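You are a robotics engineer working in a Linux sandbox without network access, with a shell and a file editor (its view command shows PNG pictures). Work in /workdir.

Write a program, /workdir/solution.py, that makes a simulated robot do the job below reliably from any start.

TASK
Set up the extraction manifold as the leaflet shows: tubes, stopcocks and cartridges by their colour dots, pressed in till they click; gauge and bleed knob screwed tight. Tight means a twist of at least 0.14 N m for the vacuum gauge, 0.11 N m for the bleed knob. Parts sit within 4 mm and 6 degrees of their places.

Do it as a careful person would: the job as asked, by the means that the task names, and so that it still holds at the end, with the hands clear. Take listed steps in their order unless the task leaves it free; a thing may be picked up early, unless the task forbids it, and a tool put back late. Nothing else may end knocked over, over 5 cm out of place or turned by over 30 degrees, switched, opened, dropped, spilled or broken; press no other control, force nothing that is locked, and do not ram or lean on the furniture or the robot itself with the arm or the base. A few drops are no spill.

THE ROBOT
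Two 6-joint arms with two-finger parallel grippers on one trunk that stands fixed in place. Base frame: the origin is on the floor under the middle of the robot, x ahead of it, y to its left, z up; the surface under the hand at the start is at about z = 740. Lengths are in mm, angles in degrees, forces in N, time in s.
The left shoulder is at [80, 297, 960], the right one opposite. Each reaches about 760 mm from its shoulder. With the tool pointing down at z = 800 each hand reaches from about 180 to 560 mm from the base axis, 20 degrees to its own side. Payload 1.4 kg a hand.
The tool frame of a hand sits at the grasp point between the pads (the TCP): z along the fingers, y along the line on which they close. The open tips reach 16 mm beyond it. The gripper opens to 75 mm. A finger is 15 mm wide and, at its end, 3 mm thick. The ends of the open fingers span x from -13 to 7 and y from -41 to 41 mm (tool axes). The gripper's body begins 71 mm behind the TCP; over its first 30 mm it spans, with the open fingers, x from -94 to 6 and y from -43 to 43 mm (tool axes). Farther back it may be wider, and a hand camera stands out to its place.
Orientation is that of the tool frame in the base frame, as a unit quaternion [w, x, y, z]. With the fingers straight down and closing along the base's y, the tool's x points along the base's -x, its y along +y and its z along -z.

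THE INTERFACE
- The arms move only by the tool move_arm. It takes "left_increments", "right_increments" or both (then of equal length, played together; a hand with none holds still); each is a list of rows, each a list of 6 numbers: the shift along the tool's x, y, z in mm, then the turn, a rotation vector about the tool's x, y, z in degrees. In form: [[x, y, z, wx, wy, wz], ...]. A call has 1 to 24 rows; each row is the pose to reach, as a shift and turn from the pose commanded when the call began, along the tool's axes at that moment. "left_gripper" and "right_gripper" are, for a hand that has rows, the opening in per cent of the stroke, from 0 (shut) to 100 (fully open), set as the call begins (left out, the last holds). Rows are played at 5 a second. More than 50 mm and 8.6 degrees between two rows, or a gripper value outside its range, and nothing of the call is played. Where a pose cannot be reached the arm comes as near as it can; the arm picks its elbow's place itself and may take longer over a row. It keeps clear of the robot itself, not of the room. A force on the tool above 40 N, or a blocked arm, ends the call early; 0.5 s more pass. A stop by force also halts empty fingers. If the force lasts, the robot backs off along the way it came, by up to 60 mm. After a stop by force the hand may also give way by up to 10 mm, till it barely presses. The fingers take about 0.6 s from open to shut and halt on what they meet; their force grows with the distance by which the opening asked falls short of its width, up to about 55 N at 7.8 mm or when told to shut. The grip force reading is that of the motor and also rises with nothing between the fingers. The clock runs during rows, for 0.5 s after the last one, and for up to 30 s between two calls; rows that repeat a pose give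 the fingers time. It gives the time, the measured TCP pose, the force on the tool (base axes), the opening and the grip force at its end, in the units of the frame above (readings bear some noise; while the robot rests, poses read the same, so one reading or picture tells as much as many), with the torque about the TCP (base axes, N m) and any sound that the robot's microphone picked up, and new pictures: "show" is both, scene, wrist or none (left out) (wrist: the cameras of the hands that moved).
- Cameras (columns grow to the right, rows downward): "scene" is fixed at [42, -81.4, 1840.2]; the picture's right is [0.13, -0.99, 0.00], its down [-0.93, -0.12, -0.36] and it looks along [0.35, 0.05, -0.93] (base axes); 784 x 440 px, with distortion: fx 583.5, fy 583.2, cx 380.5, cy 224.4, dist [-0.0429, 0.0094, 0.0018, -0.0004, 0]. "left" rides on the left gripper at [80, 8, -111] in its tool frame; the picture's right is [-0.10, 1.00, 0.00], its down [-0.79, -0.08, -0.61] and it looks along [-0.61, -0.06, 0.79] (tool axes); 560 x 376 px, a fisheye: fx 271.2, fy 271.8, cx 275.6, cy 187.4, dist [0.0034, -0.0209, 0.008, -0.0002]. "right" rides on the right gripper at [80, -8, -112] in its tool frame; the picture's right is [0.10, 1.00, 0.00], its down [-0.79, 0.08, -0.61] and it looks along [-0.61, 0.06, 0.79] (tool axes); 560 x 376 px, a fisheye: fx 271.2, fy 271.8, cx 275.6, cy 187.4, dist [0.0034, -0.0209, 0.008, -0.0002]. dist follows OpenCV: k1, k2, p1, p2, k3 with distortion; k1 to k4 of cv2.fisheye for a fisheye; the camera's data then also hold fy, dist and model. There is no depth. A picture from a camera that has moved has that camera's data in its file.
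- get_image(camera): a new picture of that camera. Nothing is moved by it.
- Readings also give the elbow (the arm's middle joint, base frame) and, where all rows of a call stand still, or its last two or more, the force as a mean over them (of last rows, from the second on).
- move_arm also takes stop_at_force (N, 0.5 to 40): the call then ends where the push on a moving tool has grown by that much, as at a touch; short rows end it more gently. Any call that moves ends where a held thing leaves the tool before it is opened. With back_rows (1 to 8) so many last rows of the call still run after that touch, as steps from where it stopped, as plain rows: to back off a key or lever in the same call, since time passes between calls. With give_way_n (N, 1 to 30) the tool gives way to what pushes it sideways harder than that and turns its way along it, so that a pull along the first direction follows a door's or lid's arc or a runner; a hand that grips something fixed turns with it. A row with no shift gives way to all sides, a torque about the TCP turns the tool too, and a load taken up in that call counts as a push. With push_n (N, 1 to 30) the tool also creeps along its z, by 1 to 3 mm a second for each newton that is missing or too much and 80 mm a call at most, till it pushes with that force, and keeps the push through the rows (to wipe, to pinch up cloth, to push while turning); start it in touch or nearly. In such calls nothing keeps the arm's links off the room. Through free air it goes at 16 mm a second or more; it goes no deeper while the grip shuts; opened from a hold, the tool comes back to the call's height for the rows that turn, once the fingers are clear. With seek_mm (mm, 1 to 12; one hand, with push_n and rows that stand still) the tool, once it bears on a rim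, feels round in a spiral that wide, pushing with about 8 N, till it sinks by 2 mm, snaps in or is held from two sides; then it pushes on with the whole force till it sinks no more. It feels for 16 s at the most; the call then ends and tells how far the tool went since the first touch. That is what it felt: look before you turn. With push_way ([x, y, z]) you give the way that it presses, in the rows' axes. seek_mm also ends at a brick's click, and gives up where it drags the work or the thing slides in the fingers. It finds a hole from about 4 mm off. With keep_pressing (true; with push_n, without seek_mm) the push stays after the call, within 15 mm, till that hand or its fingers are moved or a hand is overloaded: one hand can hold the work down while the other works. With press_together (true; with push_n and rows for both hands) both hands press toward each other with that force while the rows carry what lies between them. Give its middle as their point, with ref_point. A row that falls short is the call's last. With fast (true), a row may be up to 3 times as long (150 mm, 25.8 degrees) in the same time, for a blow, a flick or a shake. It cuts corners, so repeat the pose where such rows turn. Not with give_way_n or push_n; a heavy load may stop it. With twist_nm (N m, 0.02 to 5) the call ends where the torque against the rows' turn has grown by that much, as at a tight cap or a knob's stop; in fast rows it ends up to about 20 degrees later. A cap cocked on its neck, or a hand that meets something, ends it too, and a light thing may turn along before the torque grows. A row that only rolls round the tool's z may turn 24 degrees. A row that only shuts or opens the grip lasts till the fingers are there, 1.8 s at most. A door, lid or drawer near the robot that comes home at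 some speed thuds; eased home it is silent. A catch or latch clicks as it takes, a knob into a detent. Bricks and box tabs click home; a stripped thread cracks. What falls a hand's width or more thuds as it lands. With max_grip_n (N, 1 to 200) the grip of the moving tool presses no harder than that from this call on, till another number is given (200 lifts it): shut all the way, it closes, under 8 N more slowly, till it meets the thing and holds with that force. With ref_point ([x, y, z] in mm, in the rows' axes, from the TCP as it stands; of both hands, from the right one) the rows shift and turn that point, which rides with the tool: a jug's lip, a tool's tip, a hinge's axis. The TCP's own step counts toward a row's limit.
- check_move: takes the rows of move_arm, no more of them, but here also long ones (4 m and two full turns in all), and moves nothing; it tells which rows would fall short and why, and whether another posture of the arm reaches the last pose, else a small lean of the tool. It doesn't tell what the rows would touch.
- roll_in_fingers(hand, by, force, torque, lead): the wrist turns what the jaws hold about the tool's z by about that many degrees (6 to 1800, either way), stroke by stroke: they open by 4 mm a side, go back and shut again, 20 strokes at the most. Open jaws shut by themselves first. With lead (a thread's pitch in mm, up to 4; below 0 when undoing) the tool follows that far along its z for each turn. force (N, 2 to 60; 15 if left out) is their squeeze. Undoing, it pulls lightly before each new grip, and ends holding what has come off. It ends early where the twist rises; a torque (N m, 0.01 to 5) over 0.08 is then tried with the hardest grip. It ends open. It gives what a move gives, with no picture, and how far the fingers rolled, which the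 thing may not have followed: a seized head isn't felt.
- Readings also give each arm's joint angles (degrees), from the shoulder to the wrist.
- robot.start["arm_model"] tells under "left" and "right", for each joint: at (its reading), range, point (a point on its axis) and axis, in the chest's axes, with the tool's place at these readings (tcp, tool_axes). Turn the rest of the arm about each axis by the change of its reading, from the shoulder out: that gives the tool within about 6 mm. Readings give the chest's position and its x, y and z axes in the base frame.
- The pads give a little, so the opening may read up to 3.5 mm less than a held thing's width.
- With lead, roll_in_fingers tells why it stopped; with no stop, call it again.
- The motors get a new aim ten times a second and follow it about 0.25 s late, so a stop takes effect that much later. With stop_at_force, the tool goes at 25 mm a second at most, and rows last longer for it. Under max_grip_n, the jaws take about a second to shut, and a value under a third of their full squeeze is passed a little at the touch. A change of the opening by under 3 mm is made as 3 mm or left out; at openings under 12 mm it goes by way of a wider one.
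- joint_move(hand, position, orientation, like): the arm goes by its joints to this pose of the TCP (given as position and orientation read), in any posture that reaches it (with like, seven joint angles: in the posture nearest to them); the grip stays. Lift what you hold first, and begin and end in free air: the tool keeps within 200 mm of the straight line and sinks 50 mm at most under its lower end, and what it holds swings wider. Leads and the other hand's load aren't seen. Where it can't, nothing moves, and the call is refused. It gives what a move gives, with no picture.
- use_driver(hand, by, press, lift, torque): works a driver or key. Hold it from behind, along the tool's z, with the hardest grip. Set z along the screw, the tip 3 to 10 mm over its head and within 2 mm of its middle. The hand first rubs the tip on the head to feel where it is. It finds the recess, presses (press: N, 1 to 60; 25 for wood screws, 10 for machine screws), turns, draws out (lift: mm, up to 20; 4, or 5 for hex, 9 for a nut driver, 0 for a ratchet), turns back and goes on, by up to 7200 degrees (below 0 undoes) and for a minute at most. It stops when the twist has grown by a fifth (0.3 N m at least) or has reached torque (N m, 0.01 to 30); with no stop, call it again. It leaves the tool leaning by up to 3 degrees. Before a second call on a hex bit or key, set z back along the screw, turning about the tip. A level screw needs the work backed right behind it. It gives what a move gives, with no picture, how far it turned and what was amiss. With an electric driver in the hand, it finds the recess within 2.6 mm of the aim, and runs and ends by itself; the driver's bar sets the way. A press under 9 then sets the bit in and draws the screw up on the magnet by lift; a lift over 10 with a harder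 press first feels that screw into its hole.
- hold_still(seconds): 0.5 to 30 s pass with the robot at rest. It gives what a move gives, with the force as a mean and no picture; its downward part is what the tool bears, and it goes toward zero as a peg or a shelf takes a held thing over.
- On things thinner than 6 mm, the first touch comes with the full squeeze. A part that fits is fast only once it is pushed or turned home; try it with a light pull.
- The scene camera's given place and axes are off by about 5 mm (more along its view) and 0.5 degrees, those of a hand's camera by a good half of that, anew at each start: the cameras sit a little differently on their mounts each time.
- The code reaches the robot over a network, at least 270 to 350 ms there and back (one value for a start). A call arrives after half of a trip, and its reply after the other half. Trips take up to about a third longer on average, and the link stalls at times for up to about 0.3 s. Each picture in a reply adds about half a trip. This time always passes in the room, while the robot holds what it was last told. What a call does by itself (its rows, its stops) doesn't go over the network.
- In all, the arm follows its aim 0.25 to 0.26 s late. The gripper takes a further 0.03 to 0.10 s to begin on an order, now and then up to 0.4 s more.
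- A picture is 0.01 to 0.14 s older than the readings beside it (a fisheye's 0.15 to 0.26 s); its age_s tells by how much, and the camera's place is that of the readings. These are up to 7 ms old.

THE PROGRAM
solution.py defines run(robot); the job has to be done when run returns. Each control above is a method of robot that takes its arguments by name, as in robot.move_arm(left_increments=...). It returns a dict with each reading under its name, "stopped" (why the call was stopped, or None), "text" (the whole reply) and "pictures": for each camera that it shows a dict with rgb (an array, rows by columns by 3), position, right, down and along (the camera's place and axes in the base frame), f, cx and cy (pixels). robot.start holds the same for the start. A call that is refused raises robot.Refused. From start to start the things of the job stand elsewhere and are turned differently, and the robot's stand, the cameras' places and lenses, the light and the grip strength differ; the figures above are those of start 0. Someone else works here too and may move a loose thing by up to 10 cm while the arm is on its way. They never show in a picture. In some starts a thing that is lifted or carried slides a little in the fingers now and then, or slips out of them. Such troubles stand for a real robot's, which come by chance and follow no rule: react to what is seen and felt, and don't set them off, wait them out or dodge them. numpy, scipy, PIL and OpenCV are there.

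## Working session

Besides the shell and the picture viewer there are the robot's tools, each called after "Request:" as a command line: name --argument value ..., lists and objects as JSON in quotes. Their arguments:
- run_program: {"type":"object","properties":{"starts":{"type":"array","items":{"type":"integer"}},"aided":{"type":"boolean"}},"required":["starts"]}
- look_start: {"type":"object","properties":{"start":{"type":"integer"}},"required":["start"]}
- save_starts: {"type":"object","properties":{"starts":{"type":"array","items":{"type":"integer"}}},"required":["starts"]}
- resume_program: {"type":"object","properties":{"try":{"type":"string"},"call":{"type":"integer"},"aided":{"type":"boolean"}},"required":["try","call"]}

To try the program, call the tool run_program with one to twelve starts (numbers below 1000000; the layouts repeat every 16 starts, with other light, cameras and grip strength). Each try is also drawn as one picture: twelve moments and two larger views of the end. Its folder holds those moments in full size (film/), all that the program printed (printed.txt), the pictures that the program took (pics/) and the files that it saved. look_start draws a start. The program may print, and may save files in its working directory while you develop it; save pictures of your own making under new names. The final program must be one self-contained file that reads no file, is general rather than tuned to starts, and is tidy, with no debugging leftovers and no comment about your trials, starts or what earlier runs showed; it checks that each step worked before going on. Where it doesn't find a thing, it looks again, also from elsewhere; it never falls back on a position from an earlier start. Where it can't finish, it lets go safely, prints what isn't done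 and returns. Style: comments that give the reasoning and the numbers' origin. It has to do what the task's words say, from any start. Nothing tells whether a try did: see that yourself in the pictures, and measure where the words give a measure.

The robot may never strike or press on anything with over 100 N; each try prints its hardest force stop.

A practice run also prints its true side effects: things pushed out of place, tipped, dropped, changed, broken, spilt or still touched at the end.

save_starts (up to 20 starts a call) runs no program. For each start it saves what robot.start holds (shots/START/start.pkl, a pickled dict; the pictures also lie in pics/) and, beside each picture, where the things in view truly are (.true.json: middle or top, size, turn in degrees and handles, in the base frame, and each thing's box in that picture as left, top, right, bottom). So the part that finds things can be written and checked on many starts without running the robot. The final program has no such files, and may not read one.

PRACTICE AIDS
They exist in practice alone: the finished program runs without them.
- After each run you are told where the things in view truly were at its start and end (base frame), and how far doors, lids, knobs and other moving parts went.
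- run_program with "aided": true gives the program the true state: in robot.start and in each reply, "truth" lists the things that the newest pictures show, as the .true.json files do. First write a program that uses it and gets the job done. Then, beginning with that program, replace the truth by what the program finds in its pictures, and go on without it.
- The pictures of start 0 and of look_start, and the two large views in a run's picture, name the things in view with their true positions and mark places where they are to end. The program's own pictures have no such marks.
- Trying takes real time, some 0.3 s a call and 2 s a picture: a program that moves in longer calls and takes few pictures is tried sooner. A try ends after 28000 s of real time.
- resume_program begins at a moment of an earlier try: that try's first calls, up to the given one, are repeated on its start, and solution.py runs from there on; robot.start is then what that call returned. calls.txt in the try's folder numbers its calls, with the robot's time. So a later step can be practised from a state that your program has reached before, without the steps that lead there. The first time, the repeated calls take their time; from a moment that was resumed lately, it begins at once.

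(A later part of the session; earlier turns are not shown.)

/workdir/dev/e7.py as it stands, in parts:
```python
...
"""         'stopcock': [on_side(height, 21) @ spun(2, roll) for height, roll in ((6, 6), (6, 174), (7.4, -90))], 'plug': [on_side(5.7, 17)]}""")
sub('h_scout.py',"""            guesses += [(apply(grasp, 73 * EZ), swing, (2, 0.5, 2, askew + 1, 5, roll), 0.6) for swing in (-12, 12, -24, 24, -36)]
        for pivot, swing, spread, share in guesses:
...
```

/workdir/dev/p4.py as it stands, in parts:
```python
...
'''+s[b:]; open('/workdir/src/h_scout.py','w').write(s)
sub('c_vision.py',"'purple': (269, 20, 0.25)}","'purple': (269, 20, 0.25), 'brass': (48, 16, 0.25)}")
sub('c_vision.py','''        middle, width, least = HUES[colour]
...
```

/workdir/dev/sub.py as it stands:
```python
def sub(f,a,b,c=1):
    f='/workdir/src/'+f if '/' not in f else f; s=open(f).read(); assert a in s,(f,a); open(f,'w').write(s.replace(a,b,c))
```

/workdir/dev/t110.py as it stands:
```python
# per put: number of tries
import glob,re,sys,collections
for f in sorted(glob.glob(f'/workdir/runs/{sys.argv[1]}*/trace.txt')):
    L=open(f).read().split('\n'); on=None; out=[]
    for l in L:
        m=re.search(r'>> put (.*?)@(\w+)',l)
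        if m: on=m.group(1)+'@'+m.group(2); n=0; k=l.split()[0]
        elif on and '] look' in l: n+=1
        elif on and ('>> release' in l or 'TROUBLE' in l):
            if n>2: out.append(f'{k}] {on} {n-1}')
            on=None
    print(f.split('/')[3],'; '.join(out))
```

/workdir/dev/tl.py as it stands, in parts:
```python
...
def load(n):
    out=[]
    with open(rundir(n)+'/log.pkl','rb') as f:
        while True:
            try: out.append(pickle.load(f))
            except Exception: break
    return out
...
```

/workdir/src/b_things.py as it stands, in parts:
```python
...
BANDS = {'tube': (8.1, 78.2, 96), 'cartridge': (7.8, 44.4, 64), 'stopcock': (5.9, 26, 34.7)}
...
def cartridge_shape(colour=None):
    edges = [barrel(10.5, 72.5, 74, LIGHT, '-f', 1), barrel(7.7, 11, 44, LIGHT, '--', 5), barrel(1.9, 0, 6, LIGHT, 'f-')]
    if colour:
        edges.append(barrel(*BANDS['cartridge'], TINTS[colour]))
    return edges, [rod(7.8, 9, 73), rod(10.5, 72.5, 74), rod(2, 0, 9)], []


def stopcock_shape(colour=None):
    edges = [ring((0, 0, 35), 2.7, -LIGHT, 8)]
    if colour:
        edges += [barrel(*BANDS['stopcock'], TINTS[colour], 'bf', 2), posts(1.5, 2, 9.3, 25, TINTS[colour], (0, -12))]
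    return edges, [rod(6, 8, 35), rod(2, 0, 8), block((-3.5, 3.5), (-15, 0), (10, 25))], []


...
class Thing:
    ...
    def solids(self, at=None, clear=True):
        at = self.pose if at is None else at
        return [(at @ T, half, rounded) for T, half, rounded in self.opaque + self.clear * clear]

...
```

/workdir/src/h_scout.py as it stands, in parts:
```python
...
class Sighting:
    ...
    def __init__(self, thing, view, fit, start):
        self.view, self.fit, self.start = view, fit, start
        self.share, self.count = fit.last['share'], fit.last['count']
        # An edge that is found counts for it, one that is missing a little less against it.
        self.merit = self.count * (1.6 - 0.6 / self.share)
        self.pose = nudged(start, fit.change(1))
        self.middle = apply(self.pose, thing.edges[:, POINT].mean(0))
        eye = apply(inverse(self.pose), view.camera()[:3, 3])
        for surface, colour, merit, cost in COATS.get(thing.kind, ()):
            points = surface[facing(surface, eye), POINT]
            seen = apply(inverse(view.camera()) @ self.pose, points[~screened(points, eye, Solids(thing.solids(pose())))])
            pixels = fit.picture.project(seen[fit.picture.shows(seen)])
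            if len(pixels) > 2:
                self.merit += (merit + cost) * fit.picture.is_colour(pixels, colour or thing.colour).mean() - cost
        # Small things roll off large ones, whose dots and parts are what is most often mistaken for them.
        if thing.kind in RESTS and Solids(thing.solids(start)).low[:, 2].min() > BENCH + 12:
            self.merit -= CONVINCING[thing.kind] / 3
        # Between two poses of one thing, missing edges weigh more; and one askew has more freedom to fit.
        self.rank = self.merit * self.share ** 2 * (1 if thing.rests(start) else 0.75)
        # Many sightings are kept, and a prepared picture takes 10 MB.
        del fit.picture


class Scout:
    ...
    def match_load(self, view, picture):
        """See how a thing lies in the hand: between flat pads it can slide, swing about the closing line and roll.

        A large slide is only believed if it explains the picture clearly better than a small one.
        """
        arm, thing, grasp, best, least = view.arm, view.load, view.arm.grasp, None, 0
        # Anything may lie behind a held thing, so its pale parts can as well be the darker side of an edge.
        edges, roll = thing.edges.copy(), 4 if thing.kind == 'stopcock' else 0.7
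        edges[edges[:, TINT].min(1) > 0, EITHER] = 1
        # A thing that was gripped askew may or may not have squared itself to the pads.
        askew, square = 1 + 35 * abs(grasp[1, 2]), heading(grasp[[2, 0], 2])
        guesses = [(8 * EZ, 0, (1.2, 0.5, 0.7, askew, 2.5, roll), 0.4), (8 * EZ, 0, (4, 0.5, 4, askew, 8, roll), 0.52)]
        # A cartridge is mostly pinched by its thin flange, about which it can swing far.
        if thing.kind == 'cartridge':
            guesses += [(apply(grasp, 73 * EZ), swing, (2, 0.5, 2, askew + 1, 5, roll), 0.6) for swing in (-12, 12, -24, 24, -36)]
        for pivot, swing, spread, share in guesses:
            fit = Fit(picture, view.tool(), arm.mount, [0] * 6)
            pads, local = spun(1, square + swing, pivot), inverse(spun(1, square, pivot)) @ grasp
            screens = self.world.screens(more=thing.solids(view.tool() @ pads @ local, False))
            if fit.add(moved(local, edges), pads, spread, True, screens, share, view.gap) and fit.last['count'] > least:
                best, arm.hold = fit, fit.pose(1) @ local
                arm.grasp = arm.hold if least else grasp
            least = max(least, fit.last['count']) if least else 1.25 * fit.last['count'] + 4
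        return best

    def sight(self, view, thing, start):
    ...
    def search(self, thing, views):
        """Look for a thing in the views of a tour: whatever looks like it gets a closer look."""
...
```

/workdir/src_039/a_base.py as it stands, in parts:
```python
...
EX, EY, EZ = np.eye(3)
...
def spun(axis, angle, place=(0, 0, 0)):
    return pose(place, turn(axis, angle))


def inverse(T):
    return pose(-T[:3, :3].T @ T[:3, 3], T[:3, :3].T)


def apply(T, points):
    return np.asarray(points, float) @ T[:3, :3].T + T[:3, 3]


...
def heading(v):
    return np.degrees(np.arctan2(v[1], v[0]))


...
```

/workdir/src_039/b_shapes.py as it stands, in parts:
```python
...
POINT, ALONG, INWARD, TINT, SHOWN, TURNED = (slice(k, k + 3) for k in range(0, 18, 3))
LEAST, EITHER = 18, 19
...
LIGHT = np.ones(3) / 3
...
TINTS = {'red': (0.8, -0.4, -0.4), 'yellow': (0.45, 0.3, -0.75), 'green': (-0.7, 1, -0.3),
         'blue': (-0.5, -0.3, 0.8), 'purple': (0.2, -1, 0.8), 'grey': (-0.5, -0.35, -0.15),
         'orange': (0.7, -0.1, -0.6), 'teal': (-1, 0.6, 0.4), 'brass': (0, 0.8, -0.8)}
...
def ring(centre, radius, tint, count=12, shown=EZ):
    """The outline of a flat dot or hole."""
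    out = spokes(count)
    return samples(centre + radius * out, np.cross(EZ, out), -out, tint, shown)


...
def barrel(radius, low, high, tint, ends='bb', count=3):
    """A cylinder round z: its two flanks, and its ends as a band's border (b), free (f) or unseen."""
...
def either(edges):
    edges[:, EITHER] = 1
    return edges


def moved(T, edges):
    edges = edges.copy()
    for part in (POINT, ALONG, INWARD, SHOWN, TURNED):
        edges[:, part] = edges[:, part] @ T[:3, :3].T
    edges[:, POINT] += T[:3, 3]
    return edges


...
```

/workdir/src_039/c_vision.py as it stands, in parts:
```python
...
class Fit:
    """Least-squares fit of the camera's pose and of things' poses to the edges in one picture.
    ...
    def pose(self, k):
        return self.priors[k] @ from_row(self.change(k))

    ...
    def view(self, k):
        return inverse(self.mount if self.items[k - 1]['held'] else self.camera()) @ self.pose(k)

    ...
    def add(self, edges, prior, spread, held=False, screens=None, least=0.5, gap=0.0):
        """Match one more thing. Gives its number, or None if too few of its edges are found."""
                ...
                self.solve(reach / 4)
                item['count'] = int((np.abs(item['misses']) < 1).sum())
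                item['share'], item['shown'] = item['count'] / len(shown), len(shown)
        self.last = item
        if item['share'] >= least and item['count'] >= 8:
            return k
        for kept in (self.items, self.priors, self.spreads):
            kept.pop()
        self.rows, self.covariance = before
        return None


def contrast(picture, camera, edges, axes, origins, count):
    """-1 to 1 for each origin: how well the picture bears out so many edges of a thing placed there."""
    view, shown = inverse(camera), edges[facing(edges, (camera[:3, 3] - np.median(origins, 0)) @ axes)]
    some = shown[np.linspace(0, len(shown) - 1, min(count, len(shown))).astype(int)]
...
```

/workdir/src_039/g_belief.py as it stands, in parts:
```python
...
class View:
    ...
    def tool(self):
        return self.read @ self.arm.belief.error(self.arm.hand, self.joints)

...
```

```bash
cd /workdir/dev; cat > t152.py <<'E'
import pickle,numpy as np,glob,re,collections
np.set_printoptions(precision=2,suppress=True,linewidth=200)
R=pickle.load(open('hcf0.pkl','rb'))+pickle.load(open('hcf1.pkl','rb'))
H={(r[0],r[1]):r for r in pickle.load(open('hcr.pkl','rb'))}
m=lambda f:1.6*f[0]-.6*f[1]
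A=[];T=[]
for a,b in zip(R,R[1:]):
    if a['k']==0 and b['k']==1 and a['seat']=='lid' and a['nl']==2:
        h=[v for (run,n),v in H.items() if run==a['run'] and 0<a['n']-n<12]
        if not h: continue
        row=[]
        for r in (a,b):
            c=r['tool'][:3,1]*(1,1,0); c/=np.linalg.norm(c); ax=np.array([np.cross(c,[0,0,1]),c,[0,0,1]])
            f0=r['fits'][0]; f=max(r['fits'][1:],key=m); f=f if m(f)>m(f0)+14 else f0
            row.append([ax@(r['tool']@(x-r['g']))[:3,3] for x in (r['old'],f[2])])
        A.append(row); T.append(h[0][3])
A=np.array(A);T=np.array(T)
for var in (0,1):
    a=A[:,:,var]; d=a[:,0]-a[:,1]
    print(var,len(a),'mean',a.mean((0,1)),'sd',a.std((0,1)),'look diff',d.std(0),'p99',np.percentile(abs(d),99,axis=0),'look1 vs true',(a[:,0]-T).std(0), 'dist',np.percentile(np.linalg.norm(a,axis=2),[50,90,99,100]))
C=collections.defaultdict(list)
for f in glob.glob('/workdir/runs/03[469]*/trace.txt'):
    if '151' in f: continue
    on=None
    for l in open(f):
        k=re.search(r'>> put (?:\w+ )?(\w+)@',l)
        if k: on=k.group(1)
        elif on and 'HELD' in l: C[on].append((0,0) if 'HELD?' in l else tuple(map(float,l.split()[-2:])))
for k,v in C.items():
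    v=np.array(v); print(k,len(v),'none',(v[:,0]==0).sum(),'count',np.percentile(v[v[:,0]>0,0],[5,50]),'share',np.percentile(v[v[:,0]>0,1],[5,50]))
E
python t152.py; python t110.py 03[469] | awk '{print}' | cut -c1-220
```

```text
0 262 mean [ 0.56 -0.22 -0.01] sd [0.86 0.89 0.58] look diff [0.82 0.26 0.18] p99 [3.27 0.92 0.66] look1 vs true [1.81 1.24 1.15] dist [1.29 2.11 3.22 3.69]
1 262 mean [ 0.51 -0.22 -0.01] sd [0.85 0.89 0.6 ] look diff [0.69 0.25 0.17] p99 [3.07 1.11 0.67] look1 vs true [1.79 1.23 1.13] dist [1.3  2.09 3.33 3.88]
gauge 85 none 2 count [31.1 48. ] share [0.5  0.62]
knob 111 none 2 count [23.4 32. ] share [0.57 0.72]
rack 94 none 0 count [ 98.95 111.5 ] share [0.66 0.73]
tube 435 none 3 count [12. 22.] share [0.56 0.79]
cartridge 472 none 48 count [23.15 33.  ] share [0.5  0.71]
lid 75 none 0 count [79.1 94. ] share [0.68 0.75]
plug 71 none 0 count [10. 13.] share [0.57 0.72]
stopcock 372 none 6 count [10. 19.] share [0.5  0.67]
034_start100 [74] gauge@tank 2; [231] rack@tank 3
034_start101 [86] gauge@tank 4; [524] blue cartridge@tray 2; [611] plug@lid 4
034_start103 [359] rack@tank 4
034_start104 
034_start105 [375] lid@tank 2
034_start106 
034_start109 
034_start110 
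034_start111 [224] knob@tank 2
034_start97 
034_start98 [216] rack@tank 4; [384] purple cartridge@tray 4
034_start99 [300] rack@tank 4; [497] purple tube@bench 11; [591] purple tube@bench 10; [682] purple tube@bench 10; [813] purple tube@tray 10; [903] purple tube@tray 11; [1177] purple tube@tray 10; [1269] purple tube@tray
036_start102 
036_start107 [750] red cartridge@lid 2
036_start108 
036_start115 [72] gauge@tank 4
036_start116 [216] rack@tank 4; [495] purple stopcock@lid 5; [649] red stopcock@lid 2
036_start120 [281] blue tube@rack 2
036_start121 [67] gauge@tank 2
036_start122 
036_start126 [348] purple cartridge@tray 10; [432] purple cartridge@tray 2; [438] purple cartridge@tray 7; [771] red stopcock@lid 2
036_start131 
036_start136 [589] purple cartridge@lid 10; [736] purple cartridge@lid 10
036_start96 
039_start137 [69] gauge@tank 2; [208] rack@tank 2; [714] red cartridge@lid 2
039_start138 [578] purple cartridge@lid 5
039_start140 
039_start142 [625] blue cartridge@lid 5
039_start143 
039_start145 [179] knob@tank 10; [312] knob@tank 3
039_start146 [301] blue tube@rack 4
039_start147 [181] knob@tank 2; [289] rack@tank 2; [615] yellow stopcock@lid 3; [697] purple cartridge@lid 3
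039_start149 [153] knob@tank 7
039_start150 
039_start151 [827] yellow cartridge@lid 11; [1023] yellow cartridge@lid 10; [1171] yellow cartridge@lid 10; [1266] yellow cartridge@lid 10; [1374] yellow cartridge@lid 11; [1460] yellow cartridge@tray 2; [1498] yellow ca
039_start152 
```

```bash
cd /workdir; grep -n -A8 "^def lever_outline" src/b_things.py; grep -n -A22 "^def free_holes" src/f_plan.py; cd dev; W=150 ./st.sh 150 260 039_149 | grep -v " offset" | cut -c1-150 | head -90
```

```text
83:def lever_outline(colour):
84-    """What tells from any side how a stopcock is turned: the lever's ends, and its hub, which goes right through."""
85-    tint, hub = TINTS[colour], spun(0, 90, (0, 0, 17))
86-    return np.vstack([frame(1.5, 2, 25, tint, (0, -12)), skirt(1.5, 2, 9.3, tint, (0, -12)),
87-                      moved(hub, barrel(3.8, 5.5, 10, tint, '--', 2)), moved(hub, barrel(3.8, -7.3, -5.5, tint, 'f-', 1))])
88-
89-
90-def luer_outline():
91-    """The stem and body of a stopcock or the plug, which only stand out away from the pale tray and lid."""
297:def free_holes(world, thing):
298-    """Sites in the tray's holes in which nothing else stands.
299-
300-    The rack's holes count only for a tube that fell: one that is pulled out tends to lift the rack.
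301-    """
302-    rows = {'tube': ('tube', 'cartridge'), 'cartridge': ('tube', 'cartridge'), 'stopcock': ('stopcock',), 'plug': ('stopcock',)}
303-    holes = [(world.tray, (x, *TRAY_ROWS[row][:2]), TRAY_TOP) for row in rows.get(thing.kind, ())
304-             for x in TRAY_X[:5 + (row == 'stopcock')]]
305-    holes += [(world.rack, (x, 0, 4), RACK_TOP) for x in PORTS.values() if thing.kind == 'tube' and thing.astray]
306-    taken = np.array([t.pose[:3, 3] for t in world.placed([thing])])
307-    return [Site(world, thing, seat, spun(2, angle, place), rim - place[2]) for seat, place, rim in holes
308-            if np.linalg.norm(taken - apply(seat.pose, place), axis=1).min() > 10
309-            for angle in ([0] if thing.kind in SPINNING else range(0, 360, 30))]
310-
311-
312-def free_spots(world, thing):
313-    """Sites on the open bench: handy for the one arm, for the other, for both, and near the thing."""
314-    room, sites = bench_room(world, thing), []
315-    spots = np.stack(np.meshgrid(np.arange(220, 600, 15.0), np.arange(-600, 600, 15.0), BENCH), -1).reshape(-1, 3)
316-    awkward = [np.abs(np.linalg.norm((spots - shoulder(hand))[:, :2], axis=1) - 360) for hand in HANDS]
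317-    wishes = awkward + [2 * np.maximum(*awkward), np.minimum(*awkward) + np.linalg.norm(spots - thing.pose[:3, 3], axis=1)]
318-    for rest in RESTS.get(thing.kind, [pose()])[:2]:
319-        for angle in [0] if thing.kind in SPINNING and rest[2, 2] > 0.9 else range(0, 360, 30):
[150] look r d [0.5 -0.2 0.2 0. -0. 0.] lid:77/93 leaflet:50/94 knob:37/76
[151] r 5 e [1. -0. -0.2] 0.2 at [531. -291.5 773.2] F [-0.8 0.2 -0.1] T [1 -2 2] gap 41.3 {S: 6}
[152] r 1 e [1. -0. -0.1] 0.2 at [531. -291.5 773.3] F [-0.6 -0.7 0.1] T [3 4 3] gap 25.0 {G: 200, o0.0}
[153] r 4 e [-1.1 0.8 -1.6] 0.1 at [529.9 -291.2 801.7] F [0.2 0.4 0.] T [2 -2 3] gap 25.0 
[153] >> put knob@tank[32. -93.3 32.]
[154] r 12 e [-0.3 -0.3 0.4] 0.2 at [307.4 -281.4 861.3] F [0.1 0.2 0.] T [2 7 -3] gap 25.0 
[155] r 8 e [-0.7 0.3 -0.3] 0.5 at [265.3 -142.6 870.6] F [-0.6 0.2 0.2] T [-2 5 0] gap 25.0 
[156] r 5 e [-1.5 -0.4 -0.5] 0.5 at [306.3 -111.6 835.4] F [-1.2 -0.4 -0.2] T [0 2 0] gap 25.0 
[157] look r d [-0.5 0.6 0.3 -0.1 -0. 0.] tray:427/71 lid:81/66 tank:65/92 leaflet:21/70 HELD [-0.5 0.3 -0.5 0. -1.8 -0.] 36 0.82
[158] r 5 e [2. -0.2 0.6] 0.5 at [310.6 -111.3 819.1] F [0.1 -0.4 -0.1] T [0 -1 -2] gap 25.0 
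[159] look r d [-0.2 0.4 -0.2 0. -0. -0.] tray:408/67 lid:62/61 tank:55/95 leaflet:18/64 HELD [-0.7 0.3 -0.4 -0.1 -1.2 -0.] 34 0.77
[160] r 4 e [-0.1 0.9 0.1] 0.3 at [308.6 -110.2 812.1] F [0.9 -0.3 0.] T [-2 0 -1] gap 25.0 {S: 8}
[161] r 2 e [-0.9 -0.3 -0.7] 0.2 at [307.8 -111.4 808.7] F [0.1 0.6 0.2] T [-4 2 0] gap 25.0 {S: 8}
[162] r 1 e [0.5 0.6 -0.1] 0.3 at [309.2 -110.5 808.8] F [-1.4 0.1 0.3] T [-1 -3 -4] gap 25.0 {S: 8}
[163] r 1 e [0.5 0.6 0.5] 0.3 at [309.2 -110.5 808.9] F [0.5 0.3 -0.7] T [-2 -2 1] gap 25.0 {S: 8}
[164] r 4 e [1.2 -0.4 5.] 0.5 at [309.9 -111.3 807.4] F [-1.3 -0.7 1.8] T [-3 -12 -6] gap 25.0 {S: 6}  TOUCH
[165] r 2 e [5. 4.3 2.1] 1.7 at [308.1 -112. 806.8] F [1.2 0.7 6.7] T [3 8 0] gap 24.7 
[166] r 2 e [-2.8 -0.8 -0.8] 0.8 at [308.8 -111.8 807.5] F [0.2 0.4 1.1] T [1 5 -3] gap 24.7 
[167] r 1 e [-0.5 0.4 0.1] 0.1 at [308.3 -111.5 807.6] F [-0.5 -0.3 0.4] T [1 2 7] gap 24.7 
[168] r 6 e [0.1 0.1 0.3] 0.2 at [308.4 -110.9 807.4] F [-0.2 0. -0.8] T [5 1 2] gap 24.7 
[169] r 7 e [-1.7 -0.4 -2.1] 0.2 at [306.9 -111.9 814.4] F [0.5 -0.1 -1.6] T [3 1 -2] gap 24.7 {S: 7}
[170] r 2 e [-0.9 0. -1.] 0.0 at [306.3 -112.3 819.4] F [-1.1 0.5 -0.8] T [3 -2 2] gap 24.7 
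[171] r 18 e [0.4 -1.2 0.8] 0.5 at [309.2 -112.2 819.2] F [1.2 0.4 -0.5] T [-1 -1 0] gap 24.7 
[172] look r d [0.3 -0.3 -0.1 0.1 -0.1 0.1] tray:408/67 tank:49/94 leaflet:25/89 HELD [-0.5 0.3 -0.4 -0.1 -2.9 -0.] 31 0.7
[173] r 4 e [0.5 0.2 0.9] 0.3 at [309.7 -111.2 812.9] F [-0.7 -0.4 -0.4] T [2 -2 -3] gap 24.7 {S: 8}
[174] r 2 e [-0.1 -0.5 1.] 0.3 at [309.2 -112. 810.4] F [-3.1 0. 5.7] T [-12 -45 -9] gap 24.7 {S: 8}
[175] r 1 e [-0.2 -0.4 1.7] 0.2 at [309. -111.7 810.7] F [-1.4 1.8 1.3] T [-13 -15 2] gap 24.7 {S: 8}  TOUCH
[176] r 5 e [-0. -0.4 8.1] 0.3 at [309.2 -111.9 810.6] F [-0.8 0.2 1.9] T [-14 -13 2] gap 24.7 {S: 6}  TOUCH
[177] r 5 e [-0.1 -0.5 8.] 0.1 at [309. -111.8 810.5] F [-2. 0.8 3.8] T [-17 -46 -7] gap 24.7 {S: 11}  TOUCH
[178] r 2 e [0. 0.2 -2.6] 0.4 at [309.1 -111.7 817.9] F [0. 0.1 -0.4] T [-1 3 -1] gap 24.7 
[179] r 1 e [0.1 -0.8 1.1] 0.2 at [309.2 -112.2 819.6] F [-1. -0.9 -0.6] T [0 4 0] gap 24.7 
[180] look r d [-0.3 -0.2 0.2 -0. 0. 0.1] tray:405/67 lid:63/61 tank:55/92 leaflet:24/86 HELD [-0.5 0.2 -0.4 -0.4 -2.8 -0.] 35 0.8
[181] r 4 e [0.7 0.3 0.9] 0.2 at [311.3 -111. 812.9] F [-0.9 0.2 3.2] T [-9 -16 -4] gap 24.7 {S: 8}
[182] r 2 e [0.3 0.4 3.2] 0.3 at [311. -111. 812.7] F [0.3 -0.4 0.4] T [-2 -1 -3] gap 24.7 {S: 8}  TOUCH
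[183] r 2 e [0.1 0. 2.7] 0.3 at [311.1 -111.7 811.7] F [-0.5 1.3 0.7] T [-5 -12 2] gap 24.7 {S: 8}  TOUCH
[184] r 2 e [-0.3 -0.2 3.3] 0.2 at [310.3 -111.5 811.8] F [-0.3 -0.4 1.3] T [-2 -6 -1] gap 24.7 {S: 8}  TOUCH
[185] r 5 e [-0.3 -0.2 9.4] 0.3 at [310.3 -111.6 811.9] F [-0.6 0.1 1.2] T [-8 -10 1] gap 24.7 {S: 6}  TOUCH
[186] r 5 e [-0.4 -0.4 8.9] 0.2 at [310.2 -111.7 811.4] F [0.2 0.7 -0.1] T [-1 -3 -2] gap 24.7 {S: 11}  TOUCH
[187] r 2 e [0. -0. -0.7] 0.5 at [310.2 -111.7 819.9] F [-0.5 0.2 -0.4] T [-2 -2 -3] gap 24.7 
[188] r 1 e [0.4 0.1 1.3] 0.2 at [309.5 -111.3 819.8] F [-0.7 -0.4 -0.4] T [0 0 1] gap 24.7 
[189] look r d [-0.5 0.4 0.4 -0. 0.1 -0.1] tray:416/69 lid:63/61 tank:57/93 leaflet:19/66 HELD [-0.5 0.2 -0.4 -0.2 -2.8 -0.] 34 0.77
[190] r 4 e [0.7 -0.6 -0.2] 0.4 at [308.4 -111.9 811.9] F [1.7 1. -0.8] T [2 5 0] gap 24.7 {S: 8}
[191] r 2 e [-0.2 0.1 -0.5] 0.2 at [307.6 -111.5 809.] F [-1.3 -0.6 -0.3] T [1 0 1] gap 24.7 {S: 8}
[192] r 4 e [1.2 0.8 6.] 0.6 at [309.4 -111.2 808.4] F [-2.2 0.1 1.5] T [-7 -10 -3] gap 24.7 {S: 6}  the force on the tool passed its limit at 40 N (t
[193] r 2 e [8. 3.4 2.5] 2.3 at [306.5 -111.6 807.7] F [1. -1.3 4.6] T [0 3 -1] gap 24.7 
[194] r 2 e [1.5 1. 0.8] 1.0 at [305.4 -115.4 808.] F [0.3 -0.8 0.1] T [-1 1 2] gap 24.7 
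[195] r 6 e [1.6 0.7 0.5] 0.8 at [306.8 -114.3 807.9] F [0.6 -0.2 -0.6] T [0 0 1] gap 24.7 
[196] r 7 e [1.1 0.1 0.6] 0.8 at [306.6 -115.1 817.6] F [-0.9 -0.8 0.] T [3 -4 1] gap 24.7 {S: 7}
[197] r 1 e [1.1 -0.1 -0.5] 0.7 at [308. -115.7 819.9] F [1.3 0. -0.6] T [1 2 0] gap 24.7 
[198] r 19 e [-0.4 0.4 1.] 0.4 at [308.9 -111. 819.5] F [0.3 -0.7 0.] T [1 0 -3] gap 24.7 
[199] look r d [-0. -0.5 -0.3 0.1 -0. 0.1] tray:410/68 lid:68/65 tank:55/92 leaflet:23/85 HELD [1.5 0.3 -2.2 -0.2 -11.9 -0.] 36 0.84
[200] r 14 e [-1.5 -1.8 3.7] 3.5 at [307. -112. 817.7] F [0.1 0.1 -0.5] T [1 0 -2] gap 24.5 {S: 8}  TOUCH
[201] r 6 e [-4. -3.3 6.3] 2.2 at [304.6 -113.4 817.9] F [0.9 0.8 0.5] T [-5 -3 0] gap 24.5 {S: 8}  TOUCH
[202] r 5 e [-4.3 -4. 6.8] 1.6 at [304.4 -114.1 817.9] F [-0.8 -0.3 2.8] T [-7 -29 -11] gap 24.5 {S: 8}  TOUCH
[203] r 5 e [-4.9 -4.2 8.6] 1.2 at [303.8 -114.3 819.2] F [-0.7 -0.2 -0.2] T [1 4 -2] gap 24.5 {S: 8}  TOUCH
[204] r 8 e [-4.5 -4. 14.9] 0.9 at [304.2 -114.1 819.6] F [0.4 0. -0.6] T [2 1 1] gap 24.5 {S: 6}  TOUCH
[205] r 8 e [-4.8 -4.2 15.] 0.6 at [304. -114.3 819.7] F [0.4 2.1 1.3] T [-8 -9 1] gap 24.5 {S: 11}  TOUCH
[206] r 1 e [1.1 0.7 -0.8] 0.8 at [305. -113.6 822.] F [-0.5 -0.2 0.1] T [1 -3 -3] gap 24.5 
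[207] r 23 e [-0.1 0.6 1.3] 0.6 at [311.4 -125.4 838.3] F [0. 0.1 -0.9] T [-2 -2 -5] gap 24.5 
[208] r 8 e [1.5 0.4 1.] 0.4 at [313.5 -111.3 839.9] F [-0.3 -0.6 -0.1] T [-2 0 0] gap 24.5 
[209] look r d [-0.2 -0. 0.7 -0.2 -0.1 -0.1] tank:74/91 tray:82/71 stand:73/94 HELD [0.1 0. -0.1 0.2 -0.3 -0.] 36 0.88
[210] r 6 e [-0.1 1.3 0.2] 0.4 at [311.9 -110.4 821.1] F [0.3 -0.2 0.1] T [-2 2 3] gap 24.5 
[211] look r d [0.2 0.2 -0. -0. -0. 0.] tank:62/83 tray:38/72 stand:72/92 HELD [0.1 -0. -0.1 0.1 -0.5 -0.] 26 0.62
[212] r 4 e [-0.1 -0.7 0.1] 0.2 at [312.7 -111.1 814.5] F [0.1 0.1 0.1] T [5 -1 1] gap 24.5 {S: 8}
[213] r 2 e [-0.9 -0.3 -2.] 0.4 at [311.8 -110.8 809.9] F [0.6 0. -0.1] T [1 3 1] gap 24.5 {S: 8}
[214] r 1 e [0.8 -0.1 0.5] 0.4 at [313.6 -110.6 811.9] F [-0.1 0.5 0.1] T [0 4 0] gap 24.5 {S: 8}
[215] r 1 e [0.3 0.4 0.4] 0.2 at [313.4 -110.4 811.2] F [-0.1 0.2 0.3] T [1 -1 -2] gap 24.5 {S: 8}
[216] r 4 e [-1.7 -0.6 1.4] 0.7 at [311.1 -110.9 806.3] F [-1.4 -1.5 -1.4] T [29 -17 -1] gap 24.7 {S: 6}  TOUCH
[217] r 2 e [4.2 0.6 3.2] 1.0 at [310.3 -110.2 806.] F [-1.1 -1.3 7.1] T [40 -37 0] gap 24.7 
[218] r 2 e [0.3 -0.2 0.4] 0.4 at [311.1 -110.3 806.1] F [-2.7 -2.7 4.1] T [41 -34 3] gap 24.7 
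[219] r 2 e [2. 3.8 -0.6] 0.9 at [310.4 -111.1 806.5] F [0.4 0.4 -1.9] T [-4 5 4] gap 24.7 
[220] r 1 e [0.8 1.1 0.1] 0.2 at [311.2 -110. 806.6] F [0.9 0.5 -0.8] T [0 1 -2] gap 24.7 
[221] r 5 e [0.2 -0.1 0.4] 0.1 at [311.3 -110.8 806.5] F [-3.2 -1.6 -0.8] T [33 -55 4] gap 24.7 
[222] r 7 e [0.4 -0.6 -9.] 0.1 at [311.2 -110.9 806.6] F [-1.2 -0.4 -1.6] T [20 -41 3] gap 24.7 {S: 7}  TOUCH
[223] r 1 e [0.4 -0.2 0.3] 0.1 at [311.3 -110.7 806.9] F [-1.3 0.2 -3.7] T [20 -43 5] gap 24.7 
[223] >> release off [-0.7 1.2 -2.] tilt 0.7
[224] r 1 e [0.4 -0.2 0.2] 0.1 at [311.3 -110.7 806.8] F [0.7 -0.4 -1.1] T [3 -1 -2] gap 31.7 {o32.0}
[225] r 4 e [-0.2 0. -1.2] 0.1 at [311. -110.5 835.6] F [-0.6 0.6 -0.1] T [-1 2 -1] gap 31.7 
[225] CHECKPOINT screw knob
[225] >> screw knob
[226] r 5 e [0.9 0.6 1.6] 0.4 at [311.3 -110.4 838.3] F [-0.5 -0.6 -0.3] T [0 -1 0] gap 31.7 {o32.0}
[227] look r d [0.1 0.1 0.3 -0. -0. 0.1] tray:434/74 tank:108/99 stand:59/95
[228] r 8 e [-0.4 -1.3 0.2] 0.5 at [310.2 -112.2 836.9] F [-0.4 0.5 -0.2] T [2 1 -3] gap 31.7 {o32.0}
[229] look r d [-0.3 0.1 0.1 -0. -0. -0.] tank:61/97 tray:57/78 stand:74/95
[230] r 3 e [1.4 0.6 0.4] 0.3 at [312. -110.3 825.1] F [-0.6 -0.6 0.3] T [3 4 3] gap 31.7 
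[231] r 5 e [0.2 0.5 -0.1] 0.4 at [310.7 -110.5 806.5] F [-0.2 0.5 0.4] T [0 1 -1] gap 31.7 {S: 6}
[232] r 6 e [0.2 0.6 0.6] 0.8 at [310.6 -110.4 806.2] F [0.3 0.4 5.2] T [-3 37 6] gap 24.7 {G: 26, o0.0}
[233] r 6 e [-1.3 0.3 -1.1] 0.6 at [310.1 -111.8 805.4] F [-1.1 0.9 0.5] T [-1 -4 0] gap 31.7 {o32.0}
[234] r 6 e [-0.4 1. -0.6] 0.8 at [310. -110. 804.9] F [0. 1.1 0.2] T [-3 6 4] gap 24.7 {G: 26, o0.0}
[235] r 6 e [-0.9 -0.8 -1.1] 0.3 at [309.9 -112.1 805.4] F [0.6 1. -1.1] T [1 3 -4] gap 31.7 {o32.0}
```

```bash
cd /workdir/dev; W=150 ./st.sh 165 350 039_145 | grep -E "look|>>|TROUBLE|S: (6|7|11)" | cut -c1-140 | head -70; grep -n -A8 "def bad_luck" ../src/e_world.py
```

```text
[169] look l d [-0.2 -0.2 0.6 0. 0. 0.] lid:74/77 tank:119/99 rack:95/84 leaflet:21/100
[169] >> seize knob@bench[349. -397.3 740.] right lean20 tilt0 h22
[174] look r d [0.1 -0.8 0.4 0. -0. 0.] rack:97/73 leaflet:14/93 knob:40/83
[176] look r d [-0.3 0.6 0.1 -0. -0. -0.] rack:94/75 leaflet:11/85 knob:42/84
[177] r 5 e [-0.3 -2.4 0.2] 0.5 at [346.1 -398.2 769.6] F [-0.1 0.1 -0.6] T [0 3 1] gap 41.8 {S: 6}
[179] >> put knob@tank[32. -93.3 32.]
[183] look r d [-0.4 -0.4 0. 0.1 -0.1 0.1] lid:89/59 rack:92/75 tray:351/65 tank:62/94 leaflet:20/83 HELD [1.4 0.2 0.5 0.1 1.6 -0.] 36 0.77
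[185] look r d [-0. -0.1 -0.1 0. 0. 0.] rack:90/75 tray:356/67 tank:26/93 leaflet:22/96 HELD [1.3 0.1 0.5 0.1 2. 0.] 38 0.81
[188] r 4 e [0.8 0.2 4.2] 0.2 at [314. -128.3 802.] F [-0.2 0.7 0.9] T [3 9 1] gap 24.8 {S: 6}  TOUCH
[192] r 6 e [0.7 0.2 -0.] 0.2 at [315. -126.4 811.6] F [0.3 -0.4 -1.8] T [4 2 -3] gap 24.8 {S: 7}
[195] look r d [0.3 0.5 0.2 0. 0. -0.1] rack:92/76 tray:337/68 tank:26/96 leaflet:18/78 HELD [0.9 0. 0.2 0.3 0.8 0.] 30 0.64
[200] r 3 e [-0.9 0.8 4.5] 0.1 at [313.4 -128.2 802.6] F [0. 0.5 1.] T [-3 -1 3] gap 24.8 {S: 6}  TOUCH
[204] r 6 e [-0.3 0.7 -0.3] 0.8 at [313.3 -126.9 811.1] F [0.6 -0.8 -1.6] T [-1 3 0] gap 24.5 {S: 7}
[207] look r d [0. -0.2 -0.4 -0. 0. 0.] rack:90/74 tray:320/66 tank:30/100 leaflet:21/91 HELD [1.3 0.1 0.3 0.1 -2.2 -0.] 32 0.76
[211] r 4 e [-0.1 -1.3 6.8] 0.1 at [314.8 -129. 805.] F [-1.7 -0.6 0.7] T [-2 -11 -6] gap 24.5 {S: 6}  TOUCH
[212] r 4 e [-0.1 -1.2 6.4] 0.5 at [315.2 -129.6 804.5] F [-1.3 0.7 2.1] T [-6 -14 -3] gap 24.5 {S: 11}  TOUCH
[216] r 7 e [0. 1.5 0.6] 0.7 at [311.8 -129.6 814.] F [-0.6 0.3 -0.8] T [-1 -3 0] gap 24.5 {S: 7}
[219] look r d [0.4 -0.4 0.3 -0. 0. 0.] rack:89/74 tray:314/62 tank:36/100 leaflet:18/75 HELD [1.2 0.1 0.3 -0. -1.8 -0.] 36 0.84
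[224] r 3 e [-0.8 0.6 5.2] 0.2 at [311.9 -128.7 803.3] F [0.4 -0.1 0.1] T [-7 -13 -3] gap 24.5 {S: 6}  TOUCH
[229] r 7 e [-2.3 -0.9 -1.1] 0.5 at [309.6 -129. 810.7] F [0.8 -0.5 0.] T [1 3 -1] gap 24.5 {S: 7}
[232] look r d [-0.6 -0.5 0.1 -0. 0. 0.] rack:89/74 tray:313/64 tank:37/97 leaflet:19/79 HELD [1.6 0.1 0.4 0.2 -4.8 -0.] 26 0.6
[237] r 6 e [-1.1 -4. 11.2] 0.5 at [311.7 -130.1 809.6] F [1.1 1.2 -0.4] T [-3 -5 3] gap 24.5 {S: 6}  TOUCH
[238] r 6 e [-0.3 -2.6 10.6] 0.6 at [313.2 -129.7 808.9] F [-0.8 0.5 0.2] T [-1 2 2] gap 24.5 {S: 11}  TOUCH
[241] look r d [0.1 0.5 -0. -0. 0. -0.1] rack:93/77 tray:346/67 tank:47/94 leaflet:17/74 HELD [1.6 0.1 0.4 0.1 -4.8 -0.] 27 0.63
[246] r 6 e [-0.3 -3.4 10.2] 0.3 at [313.2 -132.4 808.6] F [1.1 0.7 -0.2] T [-7 -13 -2] gap 24.5 {S: 6}  TOUCH
[247] r 6 e [-1. -3.1 9.4] 0.5 at [313.2 -133.3 807.7] F [-0.1 -0.6 -0.7] T [4 2 2] gap 24.5 {S: 11}  TOUCH
[250] look r d [-0.6 -0.7 -0. 0. -0. 0.1] rack:93/78 tray:337/66 tank:44/96 leaflet:18/75 HELD [1.5 0.2 0.4 0.1 -4.6 -0.] 26 0.6
[255] r 7 e [-1.7 -2.3 12.] 0.5 at [315.1 -130.2 810.3] F [0.6 0.4 0.7] T [-3 -7 1] gap 24.5 {S: 6}  TOUCH
[256] r 7 e [-2.2 -3.3 11.6] 0.7 at [314.5 -131.2 809.9] F [0.3 0.2 0.] T [-2 5 -4] gap 24.5 {S: 11}  TOUCH
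[259] look r d [0.3 -0.2 0.3 0. 0. 0.] rack:89/73 tray:327/65 tank:44/100 leaflet:17/74 HELD [1.6 0.1 0.4 0.1 -4.7 -0.] 26 0.6
[264] r 4 e [-0.7 -1.3 6.8] 0.9 at [310.3 -130.7 805.1] F [-1. -0.3 4.3] T [-3 -36 -9] gap 24.5 {S: 6}  TOUCH
[265] r 4 e [-1.5 -2.7 6.9] 1.2 at [309.5 -132.1 805.2] F [-1. -0.1 -0.1] T [0 -3 2] gap 24.5 {S: 11}  TOUCH
[270] r 7 e [-0.4 0.2 -1.] 0.4 at [307.5 -131.1 812.8] F [0.3 0.4 -0.8] T [3 0 2] gap 24.5 {S: 7}
[273] look r d [-0.1 0.3 -0.2 0. -0. -0.] rack:91/73 tray:330/67 tank:45/92 leaflet:18/78 HELD [1.5 0.2 0.4 0.2 -4.6 -0.] 27 0.63
[278] r 7 e [-0.9 -2.9 13.7] 0.4 at [317. -130.1 812.] F [-1.3 -0.3 0.2] T [2 0 3] gap 24.5 {S: 6}  TOUCH
[279] r 7 e [-1.8 -3.7 13.1] 0.5 at [316. -130.7 811.4] F [-1.4 -0.5 1.5] T [-6 -11 -1] gap 24.5 {S: 11}  TOUCH
[282] look r d [-0.2 -0.1 0. -0. 0. 0.] rack:89/73 tray:326/65 tank:44/100 leaflet:19/79 HELD [1.6 0.1 0.4 0.1 -4.6 -0.] 28 0.65
[285] r 4 e [-0. -0. 6.1] 0.5 at [310.1 -130.8 804.4] F [0.2 1.3 -1.2] T [2 -2 -1] gap 24.5 {S: 6}  TOUCH
[290] r 6 e [-1. 0.5 0.1] 0.5 at [306.1 -127.6 813.2] F [0.2 0.8 -0.2] T [-4 1 3] gap 24.5 {S: 7}
[291] TROUBLE the knob does not go in
[292] >> put knob@bench[370. -405. 740.]
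[296] look r d [-0.2 -0.7 0.1 0. -0. 0.1] rack:93/74 leaflet:14/70 HELD [1.4 0.1 0.5 0.3 -4.2 -0.] 29 0.67
[298] look r d [-0.1 0.3 0.2 0. -0. -0.1] rack:87/73 leaflet:11/73 HELD [1.4 0.2 0.5 0.3 -4.2 -0.] 29 0.67
[302] r 4 e [-0.7 0.1 4.2] 0.2 at [366.4 -404. 769.6] F [-0.5 0.1 0.4] T [-4 -2 3] gap 24.5 {S: 6}  TOUCH
[302] >> release off [-0.8 0.1 0.1] tilt 0.2
[304] >> seize knob@bench[369.2 -404.9 740.] right lean35 tilt0 h22
[307] look r d [0.8 -0.2 -0.6 -0.1 -0. 0.1] rack:82/75 lid:33/100 knob:38/76
[309] look r d [0.2 -0.1 0. 0. 0. -0.] rack:43/81 lid:20/100 knob:37/73
[310] r 5 e [0. 0.2 0.9] 0.1 at [366. -403.5 769.4] F [0.2 -0.5 -0.1] T [-2 1 1] gap 41.5 {S: 6}
[312] >> put knob@tank[32. -93.3 32.]
[317] look r d [-0.3 0.7 -0.5 -0.2 0.1 -0.] tank:40/83 tray:175/71 leaflet:30/97 HELD [0.8 0.2 1. 0.2 -0.5 -0.] 31 0.67
[319] look r d [0.1 -0.8 0.1 0. 0. 0.1] tank:37/88 tray:152/77 leaflet:28/97 HELD [0.9 0.2 1. 0. -0.2 0.] 31 0.67
[324] r 4 e [0.4 0.3 4.6] 0.5 at [313.6 -132.1 801.8] F [-0.7 -0.7 0.5] T [3 1 -3] gap 24.5 {S: 6}  TOUCH
[328] r 7 e [-2.6 -2.1 -0.5] 1.1 at [309. -132.1 812.1] F [0.7 0.7 -0.7] T [2 -3 0] gap 24.5 {S: 7}
[331] look r d [-0.2 -0. 0.2 -0. 0.1 -0.] tank:34/81 tray:150/75 leaflet:29/100 HELD [1. 0.1 0.9 0.1 -0.2 0.] 31 0.67
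[335] r 4 e [-0.1 1. 4.3] 0.3 at [313.2 -131.9 801.5] F [0.1 -0.7 2.9] T [2 3 1] gap 24.5 {S: 6}  TOUCH
[339] r 7 e [-1.6 1.8 -0.1] 0.5 at [311.3 -129. 813.2] F [1. 0.9 -0.3] T [2 1 2] gap 24.5 {S: 7}
[342] look r d [-0.2 -0.2 -0. -0. 0.1 -0.1] tank:36/88 tray:149/74 leaflet:29/100 HELD [0.8 0.1 1. 0.1 0.4 0.] 32 0.7
[347] r 4 e [-0.5 -0.4 4.4] 0.3 at [313.4 -131.7 801.4] F [-2.3 -2.9 6.4] T [5 -10 -4] gap 24.5 {S: 6}  TOUCH
58:    def bad_luck(self, poses):
59-        """A cost for tool poses like those in which something went wrong, so that a new try differs."""
60-        return sum(4 * (np.linalg.norm((poses - T)[..., :3, 3], axis=-1) < 50)
61-                   * (np.linalg.norm((poses - T)[..., :3, :3], axis=(-2, -1)) < 0.5) for T in self.mishaps)
62-
63-    def mark_borders(self):
64-        solids = Solids([s for t in self.placed() for s in t.solids()])
65-        self.borders = solids.low.min(0)[:2], solids.high.max(0)[:2]
66-
```

```bash
cd /workdir/dev; cat > /tmp/e.py <<'E'
from sub import sub
sub('b_things.py','''def stopcock_shape(colour=None):''','''def held_cartridge_outline(colour):
    """A cartridge from close by. In the fingers' shade its band is dark rather than coloured."""
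    tint = np.array(TINTS[colour]) / 2 - LIGHT
    borders, flanks = barrel(*BANDS['cartridge'], tint, 'bb', 0), barrel(*BANDS['cartridge'], tint, '--', 6)
    mouth = [barrel(10.5, 72.5, 74, LIGHT, 'b-', 0), ring((0, 0, 74), 6.5, LIGHT, 16)]
    return np.vstack([*cartridge_shape()[0], *mouth, either(flanks), borders, moved(spun(2, 13), borders)])


def stopcock_shape(colour=None):''')
sub('h_scout.py','''        arm, thing, grasp, best, least = view.arm, view.load, view.arm.grasp, None, 0
        # Anything may lie behind a held thing, so its pale parts can as well be the darker side of an edge.
        edges, roll = thing.edges.copy(), 4 if thing.kind == 'stopcock' else 0.7
        edges[edges[:, TINT].min(1) > 0, EITHER] = 1
        # A thing that was gripped askew may or may not have squared itself to the pads.
        askew, square = 1 + 35 * abs(grasp[1, 2]), heading(grasp[[2, 0], 2])
        guesses = [(8 * EZ, 0, (1.2, 0.5, 0.7, askew, 2.5, roll), 0.4), (8 * EZ, 0, (4, 0.5, 4, askew, 8, roll), 0.52)]
        # A cartridge is mostly pinched by its thin flange, about which it can swing far.
        if thing.kind == 'cartridge':
            guesses += [(apply(grasp, 73 * EZ), swing, (2, 0.5, 2, askew + 1, 5, roll), 0.6) for swing in (-12, 12, -24, 24, -36)]
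        for pivot, swing, spread, share in guesses:
            fit = Fit(picture, view.tool(), arm.mount, [0] * 6)
            pads, local = spun(1, square + swing, pivot), inverse(spun(1, square, pivot)) @ grasp
            screens = self.world.screens(more=thing.solids(view.tool() @ pads @ local, False))
            if fit.add(moved(local, edges), pads, spread, True, screens, share, view.gap) and fit.last['count'] > least:
                best, arm.hold = fit, fit.pose(1) @ local
                arm.grasp = arm.hold if least else grasp
            least = max(least, fit.last['count']) if least else 1.25 * fit.last['count'] + 4
        return best
''','''        arm, thing, grasp, best, least = view.arm, view.load, view.arm.grasp, None, -np.inf
        edges, roll, margin = thing.edges.copy(), 4 if thing.kind == 'stopcock' else 0.7, 0.4
        # A thing that was gripped askew may or may not have squared itself to the pads.
        askew, square = 1 + 35 * abs(grasp[1, 2]), heading(grasp[[2, 0], 2])
        guesses = [(8 * EZ, 0, 0, (1.2, 0.5, 0.7, askew, 2.5, roll), 0.4), (8 * EZ, 0, 0, (4, 0.5, 4, askew, 8, roll), 0.52)]
        # A cartridge is mostly pinched by its thin flange, so it can swing and slide far.
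        if thing.kind == 'cartridge':
            edges, margin = held_cartridge_outline(thing.colour), 0.15
            guesses += [(apply(grasp, 73 * EZ), swing, slide, (3, 0.5, 3, askew + 1, 5, roll), 0.6)
                        for slide in (0, -12, 12) for swing in range(-36, 25, 12)]
        for large, (pivot, swing, slide, spread, share) in enumerate(guesses):
            fit = Fit(picture, view.tool(), arm.mount, [0] * 6)
            pads, local = spun(1, square + swing, pivot) @ pose(slide * EZ), inverse(spun(1, square, pivot)) @ grasp
            screens = self.world.screens(more=thing.solids(view.tool() @ pads @ local, False))
            if fit.add(moved(local, edges), pads, spread, True, screens, share, view.gap) and fit.merit() > least:
                best, arm.hold = fit, fit.pose(1) @ local
                arm.grasp = arm.hold if large else grasp
            least = max(least, fit.merit() + (0 if large else margin * fit.last['count'] + 6))
        return best
''')
sub('h_scout.py','''        self.share, self.count = fit.last['share'], fit.last['count']
        # An edge that is found counts for it, one that is missing a little less against it.
        self.merit = self.count * (1.6 - 0.6 / self.share)
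''','''        self.share, self.count, self.merit = fit.last['share'], fit.last['count'], fit.merit()
''')
sub('c_vision.py','''        self.rows, self.covariance = before
        return None
''','''        self.rows, self.covariance = before
        return None

    def merit(self):
        """How well the last thing matched: a found edge counts for it, a missing one a little less against it."""
        return 1.6 * self.last['count'] - 0.6 * self.last['shown']
''')
E
python /tmp/e.py 2>&1 || (cp /tmp/e.py . && python e.py); grep -n "\.count\b" ../src/*.py harness.py | head
```

```text
Traceback (most recent call last):
  File "/tmp/e.py", line 1, in <module>
    from sub import sub
ModuleNotFoundError: No module named 'sub'
../src/h_scout.py:21:        self.share, self.count, self.merit = fit.last['share'], fit.last['count'], fit.merit()
harness.py:76:    _accept(self,thing,s); say('found',thing.name,'in',s.view.n,s.count,round(s.share,2),thing.pose[:3,3],thing.pose[:3,2],round(heading(thing.pose[:,0]),1))
```

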